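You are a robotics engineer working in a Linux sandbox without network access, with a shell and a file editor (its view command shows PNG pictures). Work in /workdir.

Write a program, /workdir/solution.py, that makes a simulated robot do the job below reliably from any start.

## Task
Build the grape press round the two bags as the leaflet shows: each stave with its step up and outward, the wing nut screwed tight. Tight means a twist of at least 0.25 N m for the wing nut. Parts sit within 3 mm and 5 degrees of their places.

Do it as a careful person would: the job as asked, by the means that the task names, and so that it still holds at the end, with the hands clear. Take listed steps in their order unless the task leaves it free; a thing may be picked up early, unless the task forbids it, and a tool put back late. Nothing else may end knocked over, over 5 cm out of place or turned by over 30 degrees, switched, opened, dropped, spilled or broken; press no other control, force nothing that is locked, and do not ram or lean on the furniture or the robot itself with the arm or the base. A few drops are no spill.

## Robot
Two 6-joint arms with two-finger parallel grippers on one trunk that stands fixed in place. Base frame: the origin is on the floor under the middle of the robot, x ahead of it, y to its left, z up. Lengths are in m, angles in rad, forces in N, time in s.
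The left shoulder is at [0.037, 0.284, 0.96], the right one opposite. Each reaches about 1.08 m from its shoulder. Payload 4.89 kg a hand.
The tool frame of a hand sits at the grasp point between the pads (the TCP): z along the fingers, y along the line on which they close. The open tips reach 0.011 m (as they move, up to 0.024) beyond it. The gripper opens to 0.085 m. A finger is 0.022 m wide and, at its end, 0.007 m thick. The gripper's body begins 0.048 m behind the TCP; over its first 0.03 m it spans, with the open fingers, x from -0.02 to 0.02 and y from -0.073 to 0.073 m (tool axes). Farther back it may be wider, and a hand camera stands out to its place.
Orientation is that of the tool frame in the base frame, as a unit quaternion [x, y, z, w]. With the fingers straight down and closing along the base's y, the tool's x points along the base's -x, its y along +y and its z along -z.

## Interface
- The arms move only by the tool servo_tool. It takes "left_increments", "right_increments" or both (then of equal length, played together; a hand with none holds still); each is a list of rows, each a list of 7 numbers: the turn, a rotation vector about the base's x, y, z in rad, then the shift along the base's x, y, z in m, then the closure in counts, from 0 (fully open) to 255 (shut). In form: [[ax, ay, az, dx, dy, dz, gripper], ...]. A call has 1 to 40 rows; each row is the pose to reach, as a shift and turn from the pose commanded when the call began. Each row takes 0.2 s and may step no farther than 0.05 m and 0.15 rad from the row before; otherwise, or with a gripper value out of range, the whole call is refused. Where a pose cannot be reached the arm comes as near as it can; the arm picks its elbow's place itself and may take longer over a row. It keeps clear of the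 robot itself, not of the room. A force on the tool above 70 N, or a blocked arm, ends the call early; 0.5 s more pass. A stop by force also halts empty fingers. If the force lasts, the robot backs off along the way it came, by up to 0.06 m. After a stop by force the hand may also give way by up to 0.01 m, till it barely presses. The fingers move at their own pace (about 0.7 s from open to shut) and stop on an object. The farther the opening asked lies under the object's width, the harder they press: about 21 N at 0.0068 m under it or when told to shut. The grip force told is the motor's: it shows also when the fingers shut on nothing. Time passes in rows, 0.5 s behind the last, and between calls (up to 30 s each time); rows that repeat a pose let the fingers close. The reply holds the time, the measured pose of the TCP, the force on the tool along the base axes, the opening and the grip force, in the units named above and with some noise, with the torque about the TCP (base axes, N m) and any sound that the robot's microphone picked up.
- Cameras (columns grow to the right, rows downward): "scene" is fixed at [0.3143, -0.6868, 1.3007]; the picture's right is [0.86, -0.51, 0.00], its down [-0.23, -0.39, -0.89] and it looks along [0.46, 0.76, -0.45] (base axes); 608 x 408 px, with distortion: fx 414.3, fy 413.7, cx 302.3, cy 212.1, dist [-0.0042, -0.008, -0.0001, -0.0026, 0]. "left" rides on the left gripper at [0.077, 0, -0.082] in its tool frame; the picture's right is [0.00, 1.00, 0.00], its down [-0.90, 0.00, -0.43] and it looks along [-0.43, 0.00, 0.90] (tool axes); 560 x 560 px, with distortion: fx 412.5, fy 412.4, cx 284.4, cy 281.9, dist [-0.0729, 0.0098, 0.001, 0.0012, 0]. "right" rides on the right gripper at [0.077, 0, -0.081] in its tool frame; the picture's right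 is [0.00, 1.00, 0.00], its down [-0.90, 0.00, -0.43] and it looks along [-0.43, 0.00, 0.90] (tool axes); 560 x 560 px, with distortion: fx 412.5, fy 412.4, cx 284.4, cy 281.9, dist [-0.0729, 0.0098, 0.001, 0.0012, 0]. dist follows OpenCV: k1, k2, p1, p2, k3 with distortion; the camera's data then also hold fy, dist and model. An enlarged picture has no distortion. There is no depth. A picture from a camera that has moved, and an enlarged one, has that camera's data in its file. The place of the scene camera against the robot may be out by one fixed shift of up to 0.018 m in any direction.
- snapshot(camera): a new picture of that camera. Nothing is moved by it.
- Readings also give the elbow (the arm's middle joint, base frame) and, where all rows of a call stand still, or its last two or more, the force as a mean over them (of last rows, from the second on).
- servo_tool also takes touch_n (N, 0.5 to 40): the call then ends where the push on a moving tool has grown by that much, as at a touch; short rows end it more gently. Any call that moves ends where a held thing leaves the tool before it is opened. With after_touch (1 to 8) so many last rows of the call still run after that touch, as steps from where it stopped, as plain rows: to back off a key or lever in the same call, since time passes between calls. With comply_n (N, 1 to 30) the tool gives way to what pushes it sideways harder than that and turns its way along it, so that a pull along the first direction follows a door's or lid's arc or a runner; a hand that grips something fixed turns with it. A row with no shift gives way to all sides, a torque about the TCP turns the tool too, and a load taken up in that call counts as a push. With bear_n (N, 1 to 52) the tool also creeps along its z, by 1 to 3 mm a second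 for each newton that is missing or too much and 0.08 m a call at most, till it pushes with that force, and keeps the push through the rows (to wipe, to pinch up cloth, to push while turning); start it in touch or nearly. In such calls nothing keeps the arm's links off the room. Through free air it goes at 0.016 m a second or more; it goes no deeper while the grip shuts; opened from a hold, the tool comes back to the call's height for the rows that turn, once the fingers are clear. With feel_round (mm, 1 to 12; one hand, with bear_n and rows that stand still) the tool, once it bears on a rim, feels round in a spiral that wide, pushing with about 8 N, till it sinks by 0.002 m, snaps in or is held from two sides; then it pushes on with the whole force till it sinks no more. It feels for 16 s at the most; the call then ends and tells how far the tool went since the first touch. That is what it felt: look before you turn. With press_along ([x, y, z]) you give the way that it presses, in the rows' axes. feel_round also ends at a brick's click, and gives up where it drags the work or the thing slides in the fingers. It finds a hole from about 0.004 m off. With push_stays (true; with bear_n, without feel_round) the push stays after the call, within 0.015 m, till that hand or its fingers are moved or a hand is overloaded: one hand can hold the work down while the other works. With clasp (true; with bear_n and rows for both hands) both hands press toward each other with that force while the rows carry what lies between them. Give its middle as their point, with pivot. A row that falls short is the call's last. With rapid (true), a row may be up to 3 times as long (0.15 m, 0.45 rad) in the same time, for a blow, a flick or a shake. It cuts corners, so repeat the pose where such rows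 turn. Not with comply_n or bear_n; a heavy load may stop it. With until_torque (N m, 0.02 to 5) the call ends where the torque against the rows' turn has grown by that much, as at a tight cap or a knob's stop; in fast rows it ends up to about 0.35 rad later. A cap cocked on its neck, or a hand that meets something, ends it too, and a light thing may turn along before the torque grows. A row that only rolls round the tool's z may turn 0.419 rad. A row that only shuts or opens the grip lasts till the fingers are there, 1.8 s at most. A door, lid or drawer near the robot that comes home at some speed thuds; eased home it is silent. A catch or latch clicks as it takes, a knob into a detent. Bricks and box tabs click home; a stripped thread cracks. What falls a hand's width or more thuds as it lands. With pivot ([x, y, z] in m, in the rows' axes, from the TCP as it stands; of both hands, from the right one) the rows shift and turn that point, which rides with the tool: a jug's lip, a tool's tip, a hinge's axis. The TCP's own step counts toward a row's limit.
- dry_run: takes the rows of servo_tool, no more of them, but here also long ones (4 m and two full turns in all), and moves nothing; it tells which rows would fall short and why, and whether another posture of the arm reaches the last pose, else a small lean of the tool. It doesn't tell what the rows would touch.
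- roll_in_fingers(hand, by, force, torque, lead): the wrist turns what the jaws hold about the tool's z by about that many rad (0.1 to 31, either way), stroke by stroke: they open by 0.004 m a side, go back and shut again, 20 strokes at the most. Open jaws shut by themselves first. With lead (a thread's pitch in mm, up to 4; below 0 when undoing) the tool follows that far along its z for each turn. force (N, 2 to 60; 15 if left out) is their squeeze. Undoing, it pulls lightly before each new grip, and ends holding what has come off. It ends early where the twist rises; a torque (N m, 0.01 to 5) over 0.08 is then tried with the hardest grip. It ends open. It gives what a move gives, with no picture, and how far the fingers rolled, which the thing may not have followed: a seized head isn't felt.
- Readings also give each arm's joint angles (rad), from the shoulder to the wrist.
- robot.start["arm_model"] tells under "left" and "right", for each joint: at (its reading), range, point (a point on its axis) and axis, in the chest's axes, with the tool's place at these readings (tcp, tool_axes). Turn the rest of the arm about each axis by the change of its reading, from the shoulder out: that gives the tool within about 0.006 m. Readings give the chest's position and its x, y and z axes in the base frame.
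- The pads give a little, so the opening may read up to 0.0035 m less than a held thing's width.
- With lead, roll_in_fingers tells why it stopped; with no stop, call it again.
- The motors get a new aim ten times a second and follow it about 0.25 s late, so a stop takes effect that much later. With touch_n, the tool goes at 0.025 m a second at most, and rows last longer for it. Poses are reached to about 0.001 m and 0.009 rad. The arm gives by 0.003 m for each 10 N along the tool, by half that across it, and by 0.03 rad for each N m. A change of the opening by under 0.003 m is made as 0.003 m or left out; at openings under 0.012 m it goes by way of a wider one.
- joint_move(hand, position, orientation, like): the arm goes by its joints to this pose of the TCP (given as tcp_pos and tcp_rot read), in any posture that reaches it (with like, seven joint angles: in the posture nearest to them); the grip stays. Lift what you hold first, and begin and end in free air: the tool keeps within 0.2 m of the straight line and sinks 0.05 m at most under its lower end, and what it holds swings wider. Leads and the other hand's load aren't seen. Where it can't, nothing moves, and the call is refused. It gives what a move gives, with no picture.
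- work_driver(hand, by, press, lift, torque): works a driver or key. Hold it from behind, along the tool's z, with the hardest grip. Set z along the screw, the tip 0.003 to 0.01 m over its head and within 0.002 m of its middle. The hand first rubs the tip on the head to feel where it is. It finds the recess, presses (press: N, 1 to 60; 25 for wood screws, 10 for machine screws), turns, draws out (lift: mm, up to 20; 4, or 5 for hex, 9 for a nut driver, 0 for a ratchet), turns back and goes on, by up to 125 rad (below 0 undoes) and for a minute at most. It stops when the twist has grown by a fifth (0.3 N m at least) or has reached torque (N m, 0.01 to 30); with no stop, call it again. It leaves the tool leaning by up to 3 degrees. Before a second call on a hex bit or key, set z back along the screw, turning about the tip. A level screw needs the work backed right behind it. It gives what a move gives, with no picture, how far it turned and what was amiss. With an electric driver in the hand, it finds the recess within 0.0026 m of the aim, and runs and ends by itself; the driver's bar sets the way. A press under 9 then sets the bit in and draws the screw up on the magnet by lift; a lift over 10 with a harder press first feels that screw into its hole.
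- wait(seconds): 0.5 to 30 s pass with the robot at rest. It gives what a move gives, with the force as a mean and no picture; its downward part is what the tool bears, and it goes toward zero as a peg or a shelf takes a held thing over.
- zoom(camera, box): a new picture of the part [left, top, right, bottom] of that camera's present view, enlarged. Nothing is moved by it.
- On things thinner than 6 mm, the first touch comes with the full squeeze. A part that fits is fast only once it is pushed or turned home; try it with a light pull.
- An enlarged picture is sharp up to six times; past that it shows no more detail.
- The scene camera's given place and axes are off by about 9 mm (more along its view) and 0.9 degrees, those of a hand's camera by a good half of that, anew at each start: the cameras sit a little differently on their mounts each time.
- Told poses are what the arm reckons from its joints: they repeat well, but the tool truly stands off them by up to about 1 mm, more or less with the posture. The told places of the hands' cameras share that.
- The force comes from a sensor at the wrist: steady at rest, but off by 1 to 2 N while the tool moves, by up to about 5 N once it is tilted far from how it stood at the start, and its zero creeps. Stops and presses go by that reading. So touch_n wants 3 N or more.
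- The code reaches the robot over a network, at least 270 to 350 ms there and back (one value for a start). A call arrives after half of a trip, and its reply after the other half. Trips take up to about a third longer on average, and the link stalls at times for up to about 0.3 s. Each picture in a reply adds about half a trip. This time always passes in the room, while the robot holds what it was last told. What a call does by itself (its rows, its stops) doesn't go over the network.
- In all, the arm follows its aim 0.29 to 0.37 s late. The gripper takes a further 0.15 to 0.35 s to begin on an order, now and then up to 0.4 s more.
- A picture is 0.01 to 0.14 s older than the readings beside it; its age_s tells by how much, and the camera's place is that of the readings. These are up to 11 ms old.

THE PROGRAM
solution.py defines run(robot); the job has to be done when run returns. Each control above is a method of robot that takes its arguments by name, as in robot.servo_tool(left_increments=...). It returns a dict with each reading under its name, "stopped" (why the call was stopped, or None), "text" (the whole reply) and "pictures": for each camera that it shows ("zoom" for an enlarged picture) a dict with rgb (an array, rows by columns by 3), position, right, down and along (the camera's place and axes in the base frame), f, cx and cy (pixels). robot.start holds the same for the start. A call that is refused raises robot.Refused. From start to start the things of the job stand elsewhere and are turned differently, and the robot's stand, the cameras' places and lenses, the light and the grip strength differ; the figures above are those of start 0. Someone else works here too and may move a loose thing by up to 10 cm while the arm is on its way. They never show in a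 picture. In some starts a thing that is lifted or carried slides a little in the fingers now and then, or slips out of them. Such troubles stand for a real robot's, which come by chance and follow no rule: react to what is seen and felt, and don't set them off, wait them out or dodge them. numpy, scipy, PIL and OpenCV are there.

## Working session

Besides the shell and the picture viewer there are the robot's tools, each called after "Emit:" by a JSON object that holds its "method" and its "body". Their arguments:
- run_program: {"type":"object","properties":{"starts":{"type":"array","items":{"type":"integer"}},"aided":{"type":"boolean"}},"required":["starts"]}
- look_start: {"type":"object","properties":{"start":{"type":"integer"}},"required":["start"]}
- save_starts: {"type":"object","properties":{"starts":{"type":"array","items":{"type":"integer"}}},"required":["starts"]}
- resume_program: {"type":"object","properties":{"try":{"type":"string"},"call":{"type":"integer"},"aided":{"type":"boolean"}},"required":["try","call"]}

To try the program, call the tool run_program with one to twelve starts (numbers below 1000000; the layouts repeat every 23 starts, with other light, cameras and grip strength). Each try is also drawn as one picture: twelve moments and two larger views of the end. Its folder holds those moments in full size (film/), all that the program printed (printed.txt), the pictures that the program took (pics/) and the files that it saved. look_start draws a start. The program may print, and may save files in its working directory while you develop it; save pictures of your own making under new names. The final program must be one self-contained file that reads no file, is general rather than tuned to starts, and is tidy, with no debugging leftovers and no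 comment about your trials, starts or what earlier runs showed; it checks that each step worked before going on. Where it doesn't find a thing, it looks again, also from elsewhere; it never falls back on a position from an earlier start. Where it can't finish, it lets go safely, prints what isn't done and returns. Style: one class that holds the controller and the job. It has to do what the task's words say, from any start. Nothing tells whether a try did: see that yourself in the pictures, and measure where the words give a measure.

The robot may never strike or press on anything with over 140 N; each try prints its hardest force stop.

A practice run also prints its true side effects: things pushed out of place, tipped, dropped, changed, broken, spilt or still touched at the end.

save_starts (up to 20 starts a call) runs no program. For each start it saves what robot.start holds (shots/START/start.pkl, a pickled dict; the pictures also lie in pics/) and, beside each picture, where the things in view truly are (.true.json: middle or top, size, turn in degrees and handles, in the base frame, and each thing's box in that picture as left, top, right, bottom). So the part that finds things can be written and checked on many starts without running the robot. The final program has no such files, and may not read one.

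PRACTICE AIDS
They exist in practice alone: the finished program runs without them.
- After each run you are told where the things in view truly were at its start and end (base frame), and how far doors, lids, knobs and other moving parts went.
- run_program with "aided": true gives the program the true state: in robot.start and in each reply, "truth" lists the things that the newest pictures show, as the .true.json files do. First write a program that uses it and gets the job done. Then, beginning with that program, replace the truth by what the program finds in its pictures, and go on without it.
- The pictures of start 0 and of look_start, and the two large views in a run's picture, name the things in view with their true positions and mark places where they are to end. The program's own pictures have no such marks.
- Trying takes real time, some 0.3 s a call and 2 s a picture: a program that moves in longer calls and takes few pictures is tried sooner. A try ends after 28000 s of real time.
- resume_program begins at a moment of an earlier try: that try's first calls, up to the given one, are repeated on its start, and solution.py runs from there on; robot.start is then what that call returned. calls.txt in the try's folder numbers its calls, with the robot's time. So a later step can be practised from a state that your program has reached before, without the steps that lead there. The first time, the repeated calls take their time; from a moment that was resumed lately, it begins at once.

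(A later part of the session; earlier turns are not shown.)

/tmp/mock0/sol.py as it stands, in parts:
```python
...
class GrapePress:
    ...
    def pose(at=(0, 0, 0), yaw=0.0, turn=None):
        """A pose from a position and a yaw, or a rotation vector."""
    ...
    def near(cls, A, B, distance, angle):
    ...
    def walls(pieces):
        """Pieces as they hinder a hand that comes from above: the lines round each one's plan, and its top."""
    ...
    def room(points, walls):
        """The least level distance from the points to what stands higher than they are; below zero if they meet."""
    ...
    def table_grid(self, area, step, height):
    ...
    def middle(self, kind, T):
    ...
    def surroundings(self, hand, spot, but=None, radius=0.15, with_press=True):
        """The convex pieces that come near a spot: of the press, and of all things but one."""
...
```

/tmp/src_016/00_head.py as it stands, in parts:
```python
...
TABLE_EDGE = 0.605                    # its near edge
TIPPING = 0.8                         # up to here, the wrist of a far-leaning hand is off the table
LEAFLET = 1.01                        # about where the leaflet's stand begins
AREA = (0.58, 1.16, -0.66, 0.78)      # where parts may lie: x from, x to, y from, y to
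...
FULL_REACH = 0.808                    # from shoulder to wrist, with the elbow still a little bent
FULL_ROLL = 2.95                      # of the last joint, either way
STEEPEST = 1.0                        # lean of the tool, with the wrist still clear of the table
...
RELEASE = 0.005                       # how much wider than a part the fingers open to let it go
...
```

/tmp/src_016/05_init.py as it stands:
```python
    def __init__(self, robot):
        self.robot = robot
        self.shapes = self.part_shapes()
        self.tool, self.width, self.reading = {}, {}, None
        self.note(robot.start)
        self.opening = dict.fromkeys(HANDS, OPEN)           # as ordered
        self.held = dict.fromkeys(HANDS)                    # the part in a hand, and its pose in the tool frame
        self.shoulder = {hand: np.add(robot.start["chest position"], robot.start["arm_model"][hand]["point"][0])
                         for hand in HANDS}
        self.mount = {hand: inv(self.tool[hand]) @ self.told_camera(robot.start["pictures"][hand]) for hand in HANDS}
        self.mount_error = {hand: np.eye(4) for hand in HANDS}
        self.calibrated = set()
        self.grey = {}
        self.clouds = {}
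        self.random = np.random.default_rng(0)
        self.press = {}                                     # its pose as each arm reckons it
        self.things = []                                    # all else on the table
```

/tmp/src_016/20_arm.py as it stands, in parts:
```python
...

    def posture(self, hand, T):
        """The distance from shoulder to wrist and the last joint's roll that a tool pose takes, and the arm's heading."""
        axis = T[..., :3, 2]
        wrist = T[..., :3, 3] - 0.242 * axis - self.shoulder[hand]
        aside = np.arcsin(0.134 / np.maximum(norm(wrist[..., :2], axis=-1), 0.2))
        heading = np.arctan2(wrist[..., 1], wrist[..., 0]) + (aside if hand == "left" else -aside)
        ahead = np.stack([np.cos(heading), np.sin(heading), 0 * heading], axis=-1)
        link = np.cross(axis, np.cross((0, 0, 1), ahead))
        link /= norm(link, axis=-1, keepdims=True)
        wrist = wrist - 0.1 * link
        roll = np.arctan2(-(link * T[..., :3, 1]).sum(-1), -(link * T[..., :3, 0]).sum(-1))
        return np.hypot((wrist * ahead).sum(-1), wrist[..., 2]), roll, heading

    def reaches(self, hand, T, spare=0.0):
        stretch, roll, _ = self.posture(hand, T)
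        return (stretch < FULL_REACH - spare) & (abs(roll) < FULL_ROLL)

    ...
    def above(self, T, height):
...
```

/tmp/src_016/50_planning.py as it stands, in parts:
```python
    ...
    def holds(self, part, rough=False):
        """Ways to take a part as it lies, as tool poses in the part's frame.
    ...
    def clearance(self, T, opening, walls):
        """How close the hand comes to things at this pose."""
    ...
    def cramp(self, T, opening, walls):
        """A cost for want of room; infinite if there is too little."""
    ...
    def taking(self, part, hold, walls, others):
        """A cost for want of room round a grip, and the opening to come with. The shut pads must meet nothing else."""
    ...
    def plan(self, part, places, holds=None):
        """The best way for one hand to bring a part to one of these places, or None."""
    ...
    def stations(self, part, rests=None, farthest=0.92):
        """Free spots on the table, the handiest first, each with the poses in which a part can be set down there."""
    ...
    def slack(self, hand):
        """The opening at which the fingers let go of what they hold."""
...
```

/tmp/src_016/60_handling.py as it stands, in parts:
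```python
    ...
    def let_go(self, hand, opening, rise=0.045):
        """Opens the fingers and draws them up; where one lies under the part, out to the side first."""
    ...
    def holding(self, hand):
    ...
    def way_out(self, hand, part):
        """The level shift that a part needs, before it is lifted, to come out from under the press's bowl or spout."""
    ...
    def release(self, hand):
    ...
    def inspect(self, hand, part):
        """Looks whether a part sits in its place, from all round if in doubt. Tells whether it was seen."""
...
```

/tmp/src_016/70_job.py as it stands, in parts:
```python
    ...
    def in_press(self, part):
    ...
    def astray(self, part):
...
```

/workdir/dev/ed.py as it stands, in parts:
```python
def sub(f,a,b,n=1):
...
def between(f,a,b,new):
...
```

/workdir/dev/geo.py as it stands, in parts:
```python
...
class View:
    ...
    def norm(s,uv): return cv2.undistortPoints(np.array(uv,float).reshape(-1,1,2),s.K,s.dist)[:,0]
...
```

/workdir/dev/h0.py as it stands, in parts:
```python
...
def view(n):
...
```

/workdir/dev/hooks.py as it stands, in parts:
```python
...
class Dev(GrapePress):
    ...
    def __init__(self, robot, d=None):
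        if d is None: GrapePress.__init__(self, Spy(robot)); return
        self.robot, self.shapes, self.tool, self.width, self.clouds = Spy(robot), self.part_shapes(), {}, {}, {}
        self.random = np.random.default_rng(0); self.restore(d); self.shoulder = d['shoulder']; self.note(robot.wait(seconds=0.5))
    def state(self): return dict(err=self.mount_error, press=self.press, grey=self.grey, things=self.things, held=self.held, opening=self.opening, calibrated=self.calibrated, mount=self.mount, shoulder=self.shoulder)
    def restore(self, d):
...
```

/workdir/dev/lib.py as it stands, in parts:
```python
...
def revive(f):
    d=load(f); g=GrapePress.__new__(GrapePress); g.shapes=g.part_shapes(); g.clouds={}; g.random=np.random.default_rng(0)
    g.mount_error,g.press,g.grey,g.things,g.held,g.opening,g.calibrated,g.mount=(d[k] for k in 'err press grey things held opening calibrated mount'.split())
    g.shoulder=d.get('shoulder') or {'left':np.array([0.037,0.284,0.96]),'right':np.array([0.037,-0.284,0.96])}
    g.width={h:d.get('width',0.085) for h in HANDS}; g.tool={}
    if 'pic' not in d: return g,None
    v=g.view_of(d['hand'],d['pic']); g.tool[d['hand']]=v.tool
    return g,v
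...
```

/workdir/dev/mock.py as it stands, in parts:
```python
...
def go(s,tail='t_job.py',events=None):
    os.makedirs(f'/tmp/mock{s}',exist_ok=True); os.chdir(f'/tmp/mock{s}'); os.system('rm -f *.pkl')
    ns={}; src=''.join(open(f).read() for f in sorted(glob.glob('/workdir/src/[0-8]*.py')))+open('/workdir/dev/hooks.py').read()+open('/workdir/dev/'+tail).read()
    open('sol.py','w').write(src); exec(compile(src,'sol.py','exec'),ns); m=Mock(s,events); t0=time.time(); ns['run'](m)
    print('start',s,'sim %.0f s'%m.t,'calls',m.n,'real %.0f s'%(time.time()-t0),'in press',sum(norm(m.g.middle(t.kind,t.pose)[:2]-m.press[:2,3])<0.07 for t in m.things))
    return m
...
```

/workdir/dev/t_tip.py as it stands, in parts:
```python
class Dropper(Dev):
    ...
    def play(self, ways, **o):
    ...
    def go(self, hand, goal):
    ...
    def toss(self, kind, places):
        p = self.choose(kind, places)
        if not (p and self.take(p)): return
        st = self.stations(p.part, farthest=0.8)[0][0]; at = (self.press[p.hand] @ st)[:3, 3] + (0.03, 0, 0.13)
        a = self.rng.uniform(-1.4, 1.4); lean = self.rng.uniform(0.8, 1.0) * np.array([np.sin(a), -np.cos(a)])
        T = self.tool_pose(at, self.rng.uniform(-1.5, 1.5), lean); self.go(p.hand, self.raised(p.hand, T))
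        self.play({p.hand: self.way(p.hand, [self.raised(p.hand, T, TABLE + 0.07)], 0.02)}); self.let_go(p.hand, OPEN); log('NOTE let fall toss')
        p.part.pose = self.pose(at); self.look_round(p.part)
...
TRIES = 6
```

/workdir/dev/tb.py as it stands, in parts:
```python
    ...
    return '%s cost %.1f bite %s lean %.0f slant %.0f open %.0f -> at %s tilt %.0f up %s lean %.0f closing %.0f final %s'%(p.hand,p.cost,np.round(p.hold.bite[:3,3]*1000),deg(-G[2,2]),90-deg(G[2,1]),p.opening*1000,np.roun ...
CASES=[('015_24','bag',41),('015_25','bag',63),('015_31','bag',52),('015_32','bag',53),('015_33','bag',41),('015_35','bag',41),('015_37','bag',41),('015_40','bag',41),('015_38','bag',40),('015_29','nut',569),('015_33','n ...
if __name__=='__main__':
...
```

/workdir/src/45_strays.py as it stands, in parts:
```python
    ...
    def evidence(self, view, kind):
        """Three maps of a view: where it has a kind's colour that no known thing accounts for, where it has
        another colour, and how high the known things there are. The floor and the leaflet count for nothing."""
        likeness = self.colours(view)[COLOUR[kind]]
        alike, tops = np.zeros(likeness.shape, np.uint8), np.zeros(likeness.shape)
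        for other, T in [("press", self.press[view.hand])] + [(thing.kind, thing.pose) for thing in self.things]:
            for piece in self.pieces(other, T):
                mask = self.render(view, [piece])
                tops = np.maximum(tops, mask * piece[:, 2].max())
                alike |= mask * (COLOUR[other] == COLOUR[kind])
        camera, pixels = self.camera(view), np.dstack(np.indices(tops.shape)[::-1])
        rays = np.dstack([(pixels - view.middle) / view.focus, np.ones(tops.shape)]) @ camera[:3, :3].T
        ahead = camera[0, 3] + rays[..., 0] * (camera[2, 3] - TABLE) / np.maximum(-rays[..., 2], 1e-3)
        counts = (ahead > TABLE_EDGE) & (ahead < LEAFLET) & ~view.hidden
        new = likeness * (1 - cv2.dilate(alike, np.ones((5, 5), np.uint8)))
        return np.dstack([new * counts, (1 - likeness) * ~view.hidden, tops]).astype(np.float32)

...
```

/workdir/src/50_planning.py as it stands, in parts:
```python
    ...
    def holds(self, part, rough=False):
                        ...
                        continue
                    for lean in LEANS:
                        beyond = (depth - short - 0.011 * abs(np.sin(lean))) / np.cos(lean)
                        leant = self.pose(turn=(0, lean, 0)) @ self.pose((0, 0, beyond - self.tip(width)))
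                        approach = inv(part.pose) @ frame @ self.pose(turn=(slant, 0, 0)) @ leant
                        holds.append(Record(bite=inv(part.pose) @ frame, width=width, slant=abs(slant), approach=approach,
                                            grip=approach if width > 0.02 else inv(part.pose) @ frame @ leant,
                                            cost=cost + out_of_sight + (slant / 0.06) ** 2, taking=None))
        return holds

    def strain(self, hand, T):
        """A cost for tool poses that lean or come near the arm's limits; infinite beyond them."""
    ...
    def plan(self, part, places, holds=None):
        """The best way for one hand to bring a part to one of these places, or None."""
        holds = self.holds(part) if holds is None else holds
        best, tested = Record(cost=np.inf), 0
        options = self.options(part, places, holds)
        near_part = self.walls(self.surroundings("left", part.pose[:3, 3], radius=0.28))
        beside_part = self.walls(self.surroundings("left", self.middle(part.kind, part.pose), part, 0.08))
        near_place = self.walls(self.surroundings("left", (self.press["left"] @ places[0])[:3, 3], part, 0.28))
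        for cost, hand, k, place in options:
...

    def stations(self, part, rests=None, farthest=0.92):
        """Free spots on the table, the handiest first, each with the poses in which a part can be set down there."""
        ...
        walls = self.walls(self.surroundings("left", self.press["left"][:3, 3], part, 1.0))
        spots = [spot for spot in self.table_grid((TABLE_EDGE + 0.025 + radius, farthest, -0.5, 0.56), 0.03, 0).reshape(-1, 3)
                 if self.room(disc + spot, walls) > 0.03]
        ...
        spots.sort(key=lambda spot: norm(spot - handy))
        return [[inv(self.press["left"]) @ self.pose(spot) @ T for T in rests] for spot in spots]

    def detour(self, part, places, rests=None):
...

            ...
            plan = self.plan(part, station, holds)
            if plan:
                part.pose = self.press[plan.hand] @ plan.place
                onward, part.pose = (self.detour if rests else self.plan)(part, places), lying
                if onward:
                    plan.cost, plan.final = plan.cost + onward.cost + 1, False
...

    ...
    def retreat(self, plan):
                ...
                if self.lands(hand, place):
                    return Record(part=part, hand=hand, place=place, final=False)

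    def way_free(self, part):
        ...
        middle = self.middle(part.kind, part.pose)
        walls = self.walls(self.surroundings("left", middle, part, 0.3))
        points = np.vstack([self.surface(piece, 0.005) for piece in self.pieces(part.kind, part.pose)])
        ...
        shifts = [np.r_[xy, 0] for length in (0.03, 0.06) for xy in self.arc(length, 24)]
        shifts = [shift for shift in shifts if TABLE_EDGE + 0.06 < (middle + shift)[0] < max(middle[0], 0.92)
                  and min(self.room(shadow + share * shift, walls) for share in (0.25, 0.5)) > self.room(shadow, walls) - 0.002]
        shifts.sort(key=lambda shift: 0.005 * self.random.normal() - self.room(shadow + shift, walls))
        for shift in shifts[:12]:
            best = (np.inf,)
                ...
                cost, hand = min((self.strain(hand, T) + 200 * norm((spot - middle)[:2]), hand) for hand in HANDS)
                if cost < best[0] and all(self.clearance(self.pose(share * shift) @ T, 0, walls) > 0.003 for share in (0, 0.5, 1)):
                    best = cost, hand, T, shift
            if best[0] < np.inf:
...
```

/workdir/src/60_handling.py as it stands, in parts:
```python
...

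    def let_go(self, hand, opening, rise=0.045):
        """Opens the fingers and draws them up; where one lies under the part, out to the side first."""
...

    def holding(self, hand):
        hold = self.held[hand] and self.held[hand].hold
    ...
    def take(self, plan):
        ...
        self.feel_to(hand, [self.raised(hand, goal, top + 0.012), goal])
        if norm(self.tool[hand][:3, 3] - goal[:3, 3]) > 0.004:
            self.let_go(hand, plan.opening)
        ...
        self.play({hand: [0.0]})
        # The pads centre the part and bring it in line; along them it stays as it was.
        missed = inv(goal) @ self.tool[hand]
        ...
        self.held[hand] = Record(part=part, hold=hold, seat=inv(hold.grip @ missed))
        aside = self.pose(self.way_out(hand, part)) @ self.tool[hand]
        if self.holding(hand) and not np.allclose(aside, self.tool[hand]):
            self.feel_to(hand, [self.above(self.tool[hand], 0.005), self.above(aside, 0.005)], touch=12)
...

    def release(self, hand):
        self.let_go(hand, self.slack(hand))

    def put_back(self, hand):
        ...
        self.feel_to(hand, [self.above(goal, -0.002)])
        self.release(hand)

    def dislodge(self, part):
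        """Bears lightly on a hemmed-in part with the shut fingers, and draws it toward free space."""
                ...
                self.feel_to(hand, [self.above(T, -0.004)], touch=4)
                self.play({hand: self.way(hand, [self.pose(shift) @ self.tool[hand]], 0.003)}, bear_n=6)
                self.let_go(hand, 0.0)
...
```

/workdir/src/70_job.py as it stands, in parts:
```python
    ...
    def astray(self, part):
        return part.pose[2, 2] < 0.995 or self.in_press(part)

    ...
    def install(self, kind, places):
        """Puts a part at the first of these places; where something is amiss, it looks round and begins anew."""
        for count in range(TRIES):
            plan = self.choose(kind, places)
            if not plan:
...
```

```bash
cd /workdir/dev && cat > /tmp/e6.py <<'EOF'
from ed import *
f='20_arm.py'
between(f,'    def posture(','    def reaches(','''    def wrist(self, hand, T):
        """The arm's level way ahead for a tool pose, the way of its last link but one, and where that link begins."""
        axis = T[..., :3, 2]
        centre = T[..., :3, 3] - 0.242 * axis
        span = centre - self.shoulder[hand]
        aside = np.arcsin(WRIST_OFFSET / np.maximum(norm(span[..., :2], axis=-1), 0.2))
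        heading = np.arctan2(span[..., 1], span[..., 0]) + (aside if hand == "left" else -aside)
        ahead = np.stack([np.cos(heading), np.sin(heading), 0 * heading], axis=-1)
        link = np.cross(axis, np.cross((0, 0, 1), ahead))
        link /= norm(link, axis=-1, keepdims=True)
        return ahead, link, centre - 0.1 * link

    def posture(self, hand, T):
        """The distance from shoulder to wrist and the last joint's roll that a tool pose takes, and the arm's heading."""
        ahead, link, wrist = self.wrist(hand, T)
        span = wrist - self.shoulder[hand]
        roll = np.arctan2(-(link * T[..., :3, 1]).sum(-1), -(link * T[..., :3, 0]).sum(-1))
        return np.hypot((span * ahead).sum(-1), span[..., 2]), roll, np.arctan2(ahead[..., 1], ahead[..., 0])

    def arm_clear(self, hand, T, walls):
        """Whether the wrist and the forearm, which hang low behind a leaning tool, pass over these things."""
        ahead, _, wrist = self.wrist(hand, T)
        outward = np.cross((0, 0, 1 if hand == "left" else -1), ahead)
        underside = [wrist + WRIST_OFFSET * (out * outward - back * ahead) - (0, 0, 0.08)
                     for out, back in ((0, 0), (0.5, 0), (1, 0), (1, 0.5), (1, 1))]
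        return self.room(np.array(underside), walls) > 0.04

''')
sub('00_head.py','FULL_ROLL =','WRIST_OFFSET = 0.134                  # of the wrist from the arm\'s plane, inward\nFULL_ROLL =')
sub('00_head.py','TIPPING = 0.8                         # up to here, the wrist of a far-leaning hand is off the table\n','TIPPING = (0.72, 0.83)                # between these x a part may be set on its edge\n')
sub('05_init.py','        self.press = {} ','        self.failed = []                                    # tool poses at which a fallen part couldn\'t be had\n        self.press = {} ')
f='50_planning.py'
sub(f,'''        return holds

''','''        return [hold for hold in holds if not any(self.near(part.pose @ hold.approach, T, 0.04, 0.5) for T in self.failed)]

''')
between(f,'        near_part = self.walls(','    def stations(','''        near_part = self.walls(self.surroundings("left", part.pose[:3, 3], radius=0.4))
        beside_part = self.walls(self.surroundings("left", self.middle(part.kind, part.pose), part, 0.08))
        near_place = self.walls(self.surroundings("left", (self.press["left"] @ places[0])[:3, 3], part, 0.4))
        for cost, hand, k, place in options:
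            if cost >= best.cost or tested > 600:
                break
            hold = holds[k]
            hold.taking = hold.taking or self.taking(part, hold, near_part, beside_part)
            cost += hold.taking[0]
            if cost < best.cost:
                goal = self.press[hand] @ place @ hold.grip
                cost += self.cramp(goal, hold.width + RELEASE, near_place)
                if not (self.arm_clear(hand, part.pose @ hold.approach, near_part) and self.arm_clear(hand, goal, near_place)):
                    cost += 30
                tested += 1
            if cost < best.cost:
                best = Record(cost=cost, part=part, hand=hand, hold=hold, opening=hold.taking[1], place=place,
                              final=True, tipped=False)
        return best if best.cost < np.inf else None

''')
sub(f,'def stations(self, part, rests=None, farthest=0.92):','def stations(self, part, rests=None, zone=(0, 0.92)):')
between(f,'        spots = [spot for spot in self.table_grid((TABLE_EDGE','        return [[inv(','''        area = (max(zone[0], TABLE_EDGE + 0.025 + radius), zone[1], -0.56, 0.59)
        spots = [spot for spot in self.table_grid(area, 0.03, 0).reshape(-1, 3) if self.room(disc + spot, walls) > 0.03]
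        handy = (part.pose[:3, 3] + 2 * self.press["left"][:3, 3]) / 3 - (0.12, 0, 0)
        spots.sort(key=lambda spot: norm(spot - handy) + 2 * max(0, TIPPING[0] - spot[0]))
''')
sub(f,'''                    if plan:
                        plan.final = False
                        return plan
''','''                    if plan:
                        plan.final, plan.tipped = False, True
                        return plan
''')
sub(f,'place=place, final=False)','place=place, final=False, tipped=place[2, 2] < 0.999)')
sub(f,'''        shifts = [shift for shift in shifts if TABLE_EDGE + 0.06 < (middle + shift)[0] < max(middle[0], 0.92)
                  and min(self.room(shadow + share * shift, walls) for share in (0.25, 0.5)) > self.room(shadow, walls) - 0.002]
        shifts.sort(key=lambda shift: 0.005 * self.random.normal() - self.room(shadow + shift, walls))
''','''        least = min(self.room(shadow, walls), 0.004) - 0.002
        shifts = [shift for shift in shifts if min(TABLE_EDGE + 0.08, middle[0]) < (middle + shift)[0] < max(middle[0], 0.92)
                  and all(self.room(shadow + share * shift, walls) > least for share in (0.25, 0.5))]
        shifts.sort(key=lambda shift: 0.005 * self.random.normal() - self.room(shadow + shift, walls)
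                    - 0.2 * norm(shift) + 0.5 * max(0, (middle + shift)[0] - 0.88))
''')
sub(f,'''                if cost < best[0] and all(self.clearance(self.pose(share * shift) @ T, 0, walls) > 0.003 for share in (0, 0.5, 1)):
''','''                way = [self.pose(share * shift) @ T for share in (0, 0.5, 1)]
                if cost < best[0] and all(self.clearance(G, 0, walls) > 0.003 and self.arm_clear(hand, G, walls) for G in way):
''')
sub(f,'walls = self.walls(self.surroundings("left", middle, part, 0.3))','walls = self.walls(self.surroundings("left", middle, part, 0.4))')
f='60_handling.py'
between(f,'    def let_go(','    def holding(','''    def let_go(self, hand, opening, rise=0.045, back=0.0):
        """Opens the fingers and draws them up, after drawing them back on the level by so much."""
        T, self.held[hand] = self.tool[hand], None
        out = self.pose(-back * T[:3, 2] * (1, 1, 0.05)) @ T
        way = self.way(hand, [out], 0.005) + self.way(hand, [self.above(out, rise)], 0.012, start=out)
        self.play({hand: [opening, opening] + way})

''')
sub(f,'''    def release(self, hand):
        self.let_go(hand, self.slack(hand))
''','''    def release(self, hand, tipped=False):
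        """Lets the held part go. One that stands on its edge is stroked toward its foot by the upper finger."""
        self.let_go(hand, self.slack(hand), back=0.07 * tipped)
''')
sub(f,'bear_n=6)','bear_n=10)')
between(f,'''        if norm(self.tool[hand][:3, 3] - goal[:3, 3]) > 0.004:''','''        # The pads centre''','''        if norm(self.tool[hand][:3, 3] - goal[:3, 3]) < 0.004:
            self.play({hand: [0.0]})
''')
sub(f,'''        aside = self.pose(self.way_out(hand, part)) @ self.tool[hand]
        if self.holding(hand) and not np.allclose''','''        if self.opening[hand] or not self.holding(hand):
            self.failed += [goal] * self.astray(part)
            self.let_go(hand, plan.opening)
            return False
        aside = self.pose(self.way_out(hand, part)) @ self.tool[hand]
        if not np.allclose''')
f='70_job.py'
sub(f,'''        self.release(hand)
        return self.inspect(hand, part) if plan.final else part.kind == "stave" or plan.place[2, 2] > 0.999
''','''        self.release(hand, plan.tipped)
        return self.inspect(hand, part) if plan.final else not plan.tipped
''')
sub(f,'return part.pose[2, 2] < 0.995 or self.in_press(part)','return bool(part.pose[2, 2] < 0.995 or self.in_press(part))')
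sub(f,'''        for count in range(TRIES):
''','''        self.failed = []
        for count in range(TRIES):
''')
f='45_strays.py'
sub(f,'The floor and the leaflet count for nothing."""','The floor counts for nothing, the leaflet for less."""')
sub(f,'counts = (ahead > TABLE_EDGE) & (ahead < LEAFLET) & ~view.hidden','counts = np.select([ahead < TABLE_EDGE, ahead < LEAFLET, ahead < AREA[1] + 0.05], [0, 1, 0.6]) * ~view.hidden')
sub('dev/lib.py','g.clouds={}; g.random','g.failed=[]; g.clouds={}; g.random')
sub('dev/hooks.py','self.random = np.random.default_rng(0); self.restore(d)','self.failed = []; self.random = np.random.default_rng(0); self.restore(d)')
sub('dev/t_tip.py','farthest=0.8','zone=TIPPING')
EOF
PYTHONPATH=. python3 /tmp/e6.py; sed -i "s/('015_40','stave',162)\]/('015_40','stave',162),('016_0','bag',100),('016_14','stave',239),('016_5','board',203),('016_14','nut',491)]/" tb.py; OMP_NUM_THREADS=1 python3 tb.py | sed 's/  */ /g' | paste -s -d' ' | sed 's/ 01\([56]\)_/\n01\1_/g' | cut -c1-260; cat pl2.py rs3.py
```

```text
015_24 bag [963. -97. 19.] [100. -0. 0.] z to 166 1s   right cost 42.9 bite [40. 0. 34.] lean 30 slant -20 open 85 -> at [ 760. -522. 51.] tilt 16 up [ 25. -11. 96.] lean 56 closing 55 final False
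015_25 bag [689. -64. 21.] [-100. -6. 0.] z to -46 1s   right cost 40.7 bite [18. 0. 34.] lean 22 slant 20 open 85 -> at [ 715. -377. 47.] tilt 21 up [-34. -9. 94.] lean 50 closing -50 final False
015_31 bag [ 782. -113. 21.] [-100. 6. 0.] z to -170 1s   none  drag ('right', array([ 780., -120., 61.]), array([ 0.01, 0.36, -0.93]), array([ 0., -60., 0.])) 0s
015_32 bag [ 842. -393. 21.] [-100. 6. 0.] z to 96 1s   right cost 40.7 bite [19. -0. 34.] lean 22 slant -20 open 85 -> at [ 716. -382. 47.] tilt 21 up [-34. 9. 94.] lean 50 closing 50 final False
015_33 bag [ 915. -218. 21.] [-100. -6. 0.] z to 21 1s   right cost 19.8 bite [18. -0. 34.] lean 46 slant -7 open 80 -> at [ 799. -429. 58.] tilt 41 up [-42. -50. 75.] lean 54 closing -54 final False
015_35 bag [ 806. -200. 21.] [-100. 6. 0.] z to 37 1s   right cost 40.9 bite [18. 0. 34.] lean 22 slant -20 open 85 -> at [ 716. -473. 47.] tilt 21 up [-34. 9. 94.] lean 50 closing 50 final False
015_37 bag [ 912. -292. 21.] [-100. -6. 0.] z to -144 1s   right cost 40.8 bite [18. 0. 34.] lean 22 slant 20 open 85 -> at [ 717. -347. 47.] tilt 21 up [-34. -9. 94.] lean 50 closing -50 final False
015_40 bag [786. -70. 30.] [-89. -45. 0.] z to 4 4s   right cost 24.5 bite [19. 0. 34.] lean 17 slant -14 open 85 -> at [ 705. -565. 49.] tilt 23 up [-31. -23. 92.] lean 54 closing 53 final False
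015_38 bag [935. 199. 24.] [-98. 19. 0.] z to 138 2s   left cost 42.5 bite [19. 0. 34.] lean 24 slant -20 open 85 -> at [ 705. -407. 48.] tilt 21 up [-32. 15. 94.] lean 50 closing 50 final False
015_29 nut [687. 61. 20.] [ 95. 13. -27.] z to 98 1s   left cost 20.7 bite [ 0. -0. 22.] lean 46 slant -0 open 78 -> at [ 701. -290. 38.] tilt 5 up [ 8. 1. 100.] lean 55 closing 2 final False
015_33 nut [749. 262. 20.] [-91. 32. -27.] z to -123 1s   none  drag ('left', array([753., 272., 63.]), array([-0.11, -0.19, -0.98]), array([-58., 16., 0.])) 0s
015_35 board [ 741. -181. 20.] [ 52. 21. -83.] z to -167 2s   none  drag ('right', array([ 730., -187., 58.]), array([ 0.14, 0.02, -0.99]), array([ 30., -52., 0.])) 0s
015_23 stave [789. 294. 5.] [100. -0. 0.] z to -168 3s   left cost 33.0 bite [ 0. 0. 38.] lean 23 slant -0 open 37 -> at [703. 598. 28.] tilt 90 up [100. 0. 0.] lean 23 closing 0 final False
015_37 stave [ 838. -139. 6.] [-99. 16. 0.] z to 99 1s   none  drag ('right', array([ 843., -139., 33.]), array([-0.1 , -0.46, -0.88]), array([42., 42., 0.])) 0s
015_27 stave [789. 376. 72.] [-39. 23. 89.] z to 33 1s   left cost 14.0 bite [ 0. -0. 96.] lean 19 slant 14 open 45 -> at [701. 280. 113.] tilt 0 up [ 0. 0. 100.] lean 9 closing -0 final False
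015_40 stave [708. -69. 25.] [ 79. -54. -28.] z to -159 2s   none  drag ('left', array([703., -62., 60.]), array([ 0.19, -0.26, -0.95]), array([-15., -26., 0.])) 0s
016_0 bag [997. 77. 27.] [-95. -32. 0.] z to 97 9s   right cost 48.7 bite [18. 0. 34.] lean 46 slant -7 open 85 -> at [ 794. -432. 54.] tilt 41 up [-59. 30. 75.] lean 54 closing -54 final False
016_14 stave [793. -22. 60.] [ -0. -0. 100.] z to -75 0s   left cost 1.6 bite [-2. 0. 94.] lean 4 slant 0 open 26 -> at [789. 92. 145.] tilt 0 up [ 0. 0. 100.] lean 4 closing 0 final True
016_5 board [ 724. -314. 14.] [ 0. -0. 100.] z to -76 0s   left cost 5.4 bite [24. -0. 21.] lean 18 slant -0 open 80 -> at [819. 150. 137.] tilt 0 up [ 0. 0. 100.] lean 18 closing 0 final True
016_14 nut [706. 262. 20.] [ 95. -13. -27.] z to -106 1s   left cost 20.1 bite [ 0. 0. 22.] lean 20 slant -15 open 70 -> at [ 713. -290. 38.] tilt 64 up [89. 13. 44.] lean 55 closing 2 final False
from lib import *
import time
def desc(g,p):
    if not p: return 'none'
    G=p.part.pose@p.hold.approach; tipz=(inv(p.part.pose)@G@[0,0,g.tip(p.hold.width),1])[2]
    return '%s%s c%.1f bite%s tip z%.0f L%.0f S%.0f'%(p.hand[0],'' if p.final else ' VIA',p.cost,np.round(p.hold.bite[:3,3]*1000).astype(int),tipz*1000,np.degrees(np.arccos(min(1,-G[2,2]))),np.degrees(np.arcsin(G[2,1])))
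if __name__=='__main__':
  for s in SURVEYED:
    g,vs=surveyed(s); g.find_parts(vs[2:6]); out=[]
    kind,places=g.steps()[0]
    for k in range(2):
        for _ in range(3):
            t0=time.time(); p=g.choose(kind,places[k:]); out.append(desc(g,p)+' %.0fs'%(time.time()-t0))
            if not p: break
            p.part.pose=g.press['left']@p.place; p.part.placed=p.final
            if p.final: break
    print(s,' | '.join(out),flush=True)
from rs2 import *
for s,n in ((2,277),(4,263),(7,242),(5,235)):
    g,part=case(f'/workdir/runs/014_start{s}',n); t0=time.time()
    p=g.rescue(part,g.steps()[1][1][4])
    print(s,'none' if not p else '%s c%.0f %s z%.0f w%.0f'%(p.hand[0],p.cost,'final' if p.final else 'up%.1f'%p.place[2,2],p.hold.bite[2,3]*1000,p.hold.width*1000),'%.0fs'%(time.time()-t0),flush=True)
```

```bash
cd /workdir; ls; wc -l src/*; cat dev/mk.sh; ls dev
```

```text
__pycache__
dev
pics
runs
shots
solution.py
src
start0
   63 src/00_head.py
   19 src/05_init.py
  124 src/10_geometry.py
  151 src/20_arm.py
  195 src/30_pictures.py
  218 src/40_finding.py
  154 src/45_strays.py
  239 src/50_planning.py
  239 src/60_handling.py
  126 src/70_job.py
    2 src/90_run.py
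 1530 total
#!/bin/bash
# mk.sh [tail.py ...] : builds solution.py from the sources, with the practice hooks if a tail is named
cd /workdir
if [ -n "$1" ]; then cat src/[0-8]*.py dev/hooks.py > solution.py; for f in "$@"; do cat dev/$f >> solution.py; done; else cat src/[0-9]*.py > solution.py; fi
python3 -m py_compile solution.py && wc -l solution.py
arm.py
ba.py
bagba.py
base.py
bf.py
bf2.py
col.py
col2.py
det.py
det2.py
dims.py
dims2.py
dr.py
ed.py
embed.py
ev.py
f.sh
fitpress.py
fl.py
fp2.py
geo.py
h0.py
hb.py
hooks.py
hs.py
hv.py
inhand.py
lf.py
lib.py
ly.py
m2.py
meas.py
mk.sh
mk2.py
mo.py
mock.py
mockdrop.py
mont.py
off1.py
pl.py
pl2.py
q.py
rect.py
rs.py
rs2.py
rs3.py
sh.py
sheet.py
sheet_left.png
sheet_right.png
sheet_scene.png
show.py
sm.py
st.py
state.py
sup.py
t_data.py
t_drop.py
t_exp.py
t_fall.py
t_job.py
t_survey.py
t_tip.py
tb.py
tieba.py
tight.py
top.py
tp.py
v.png
```

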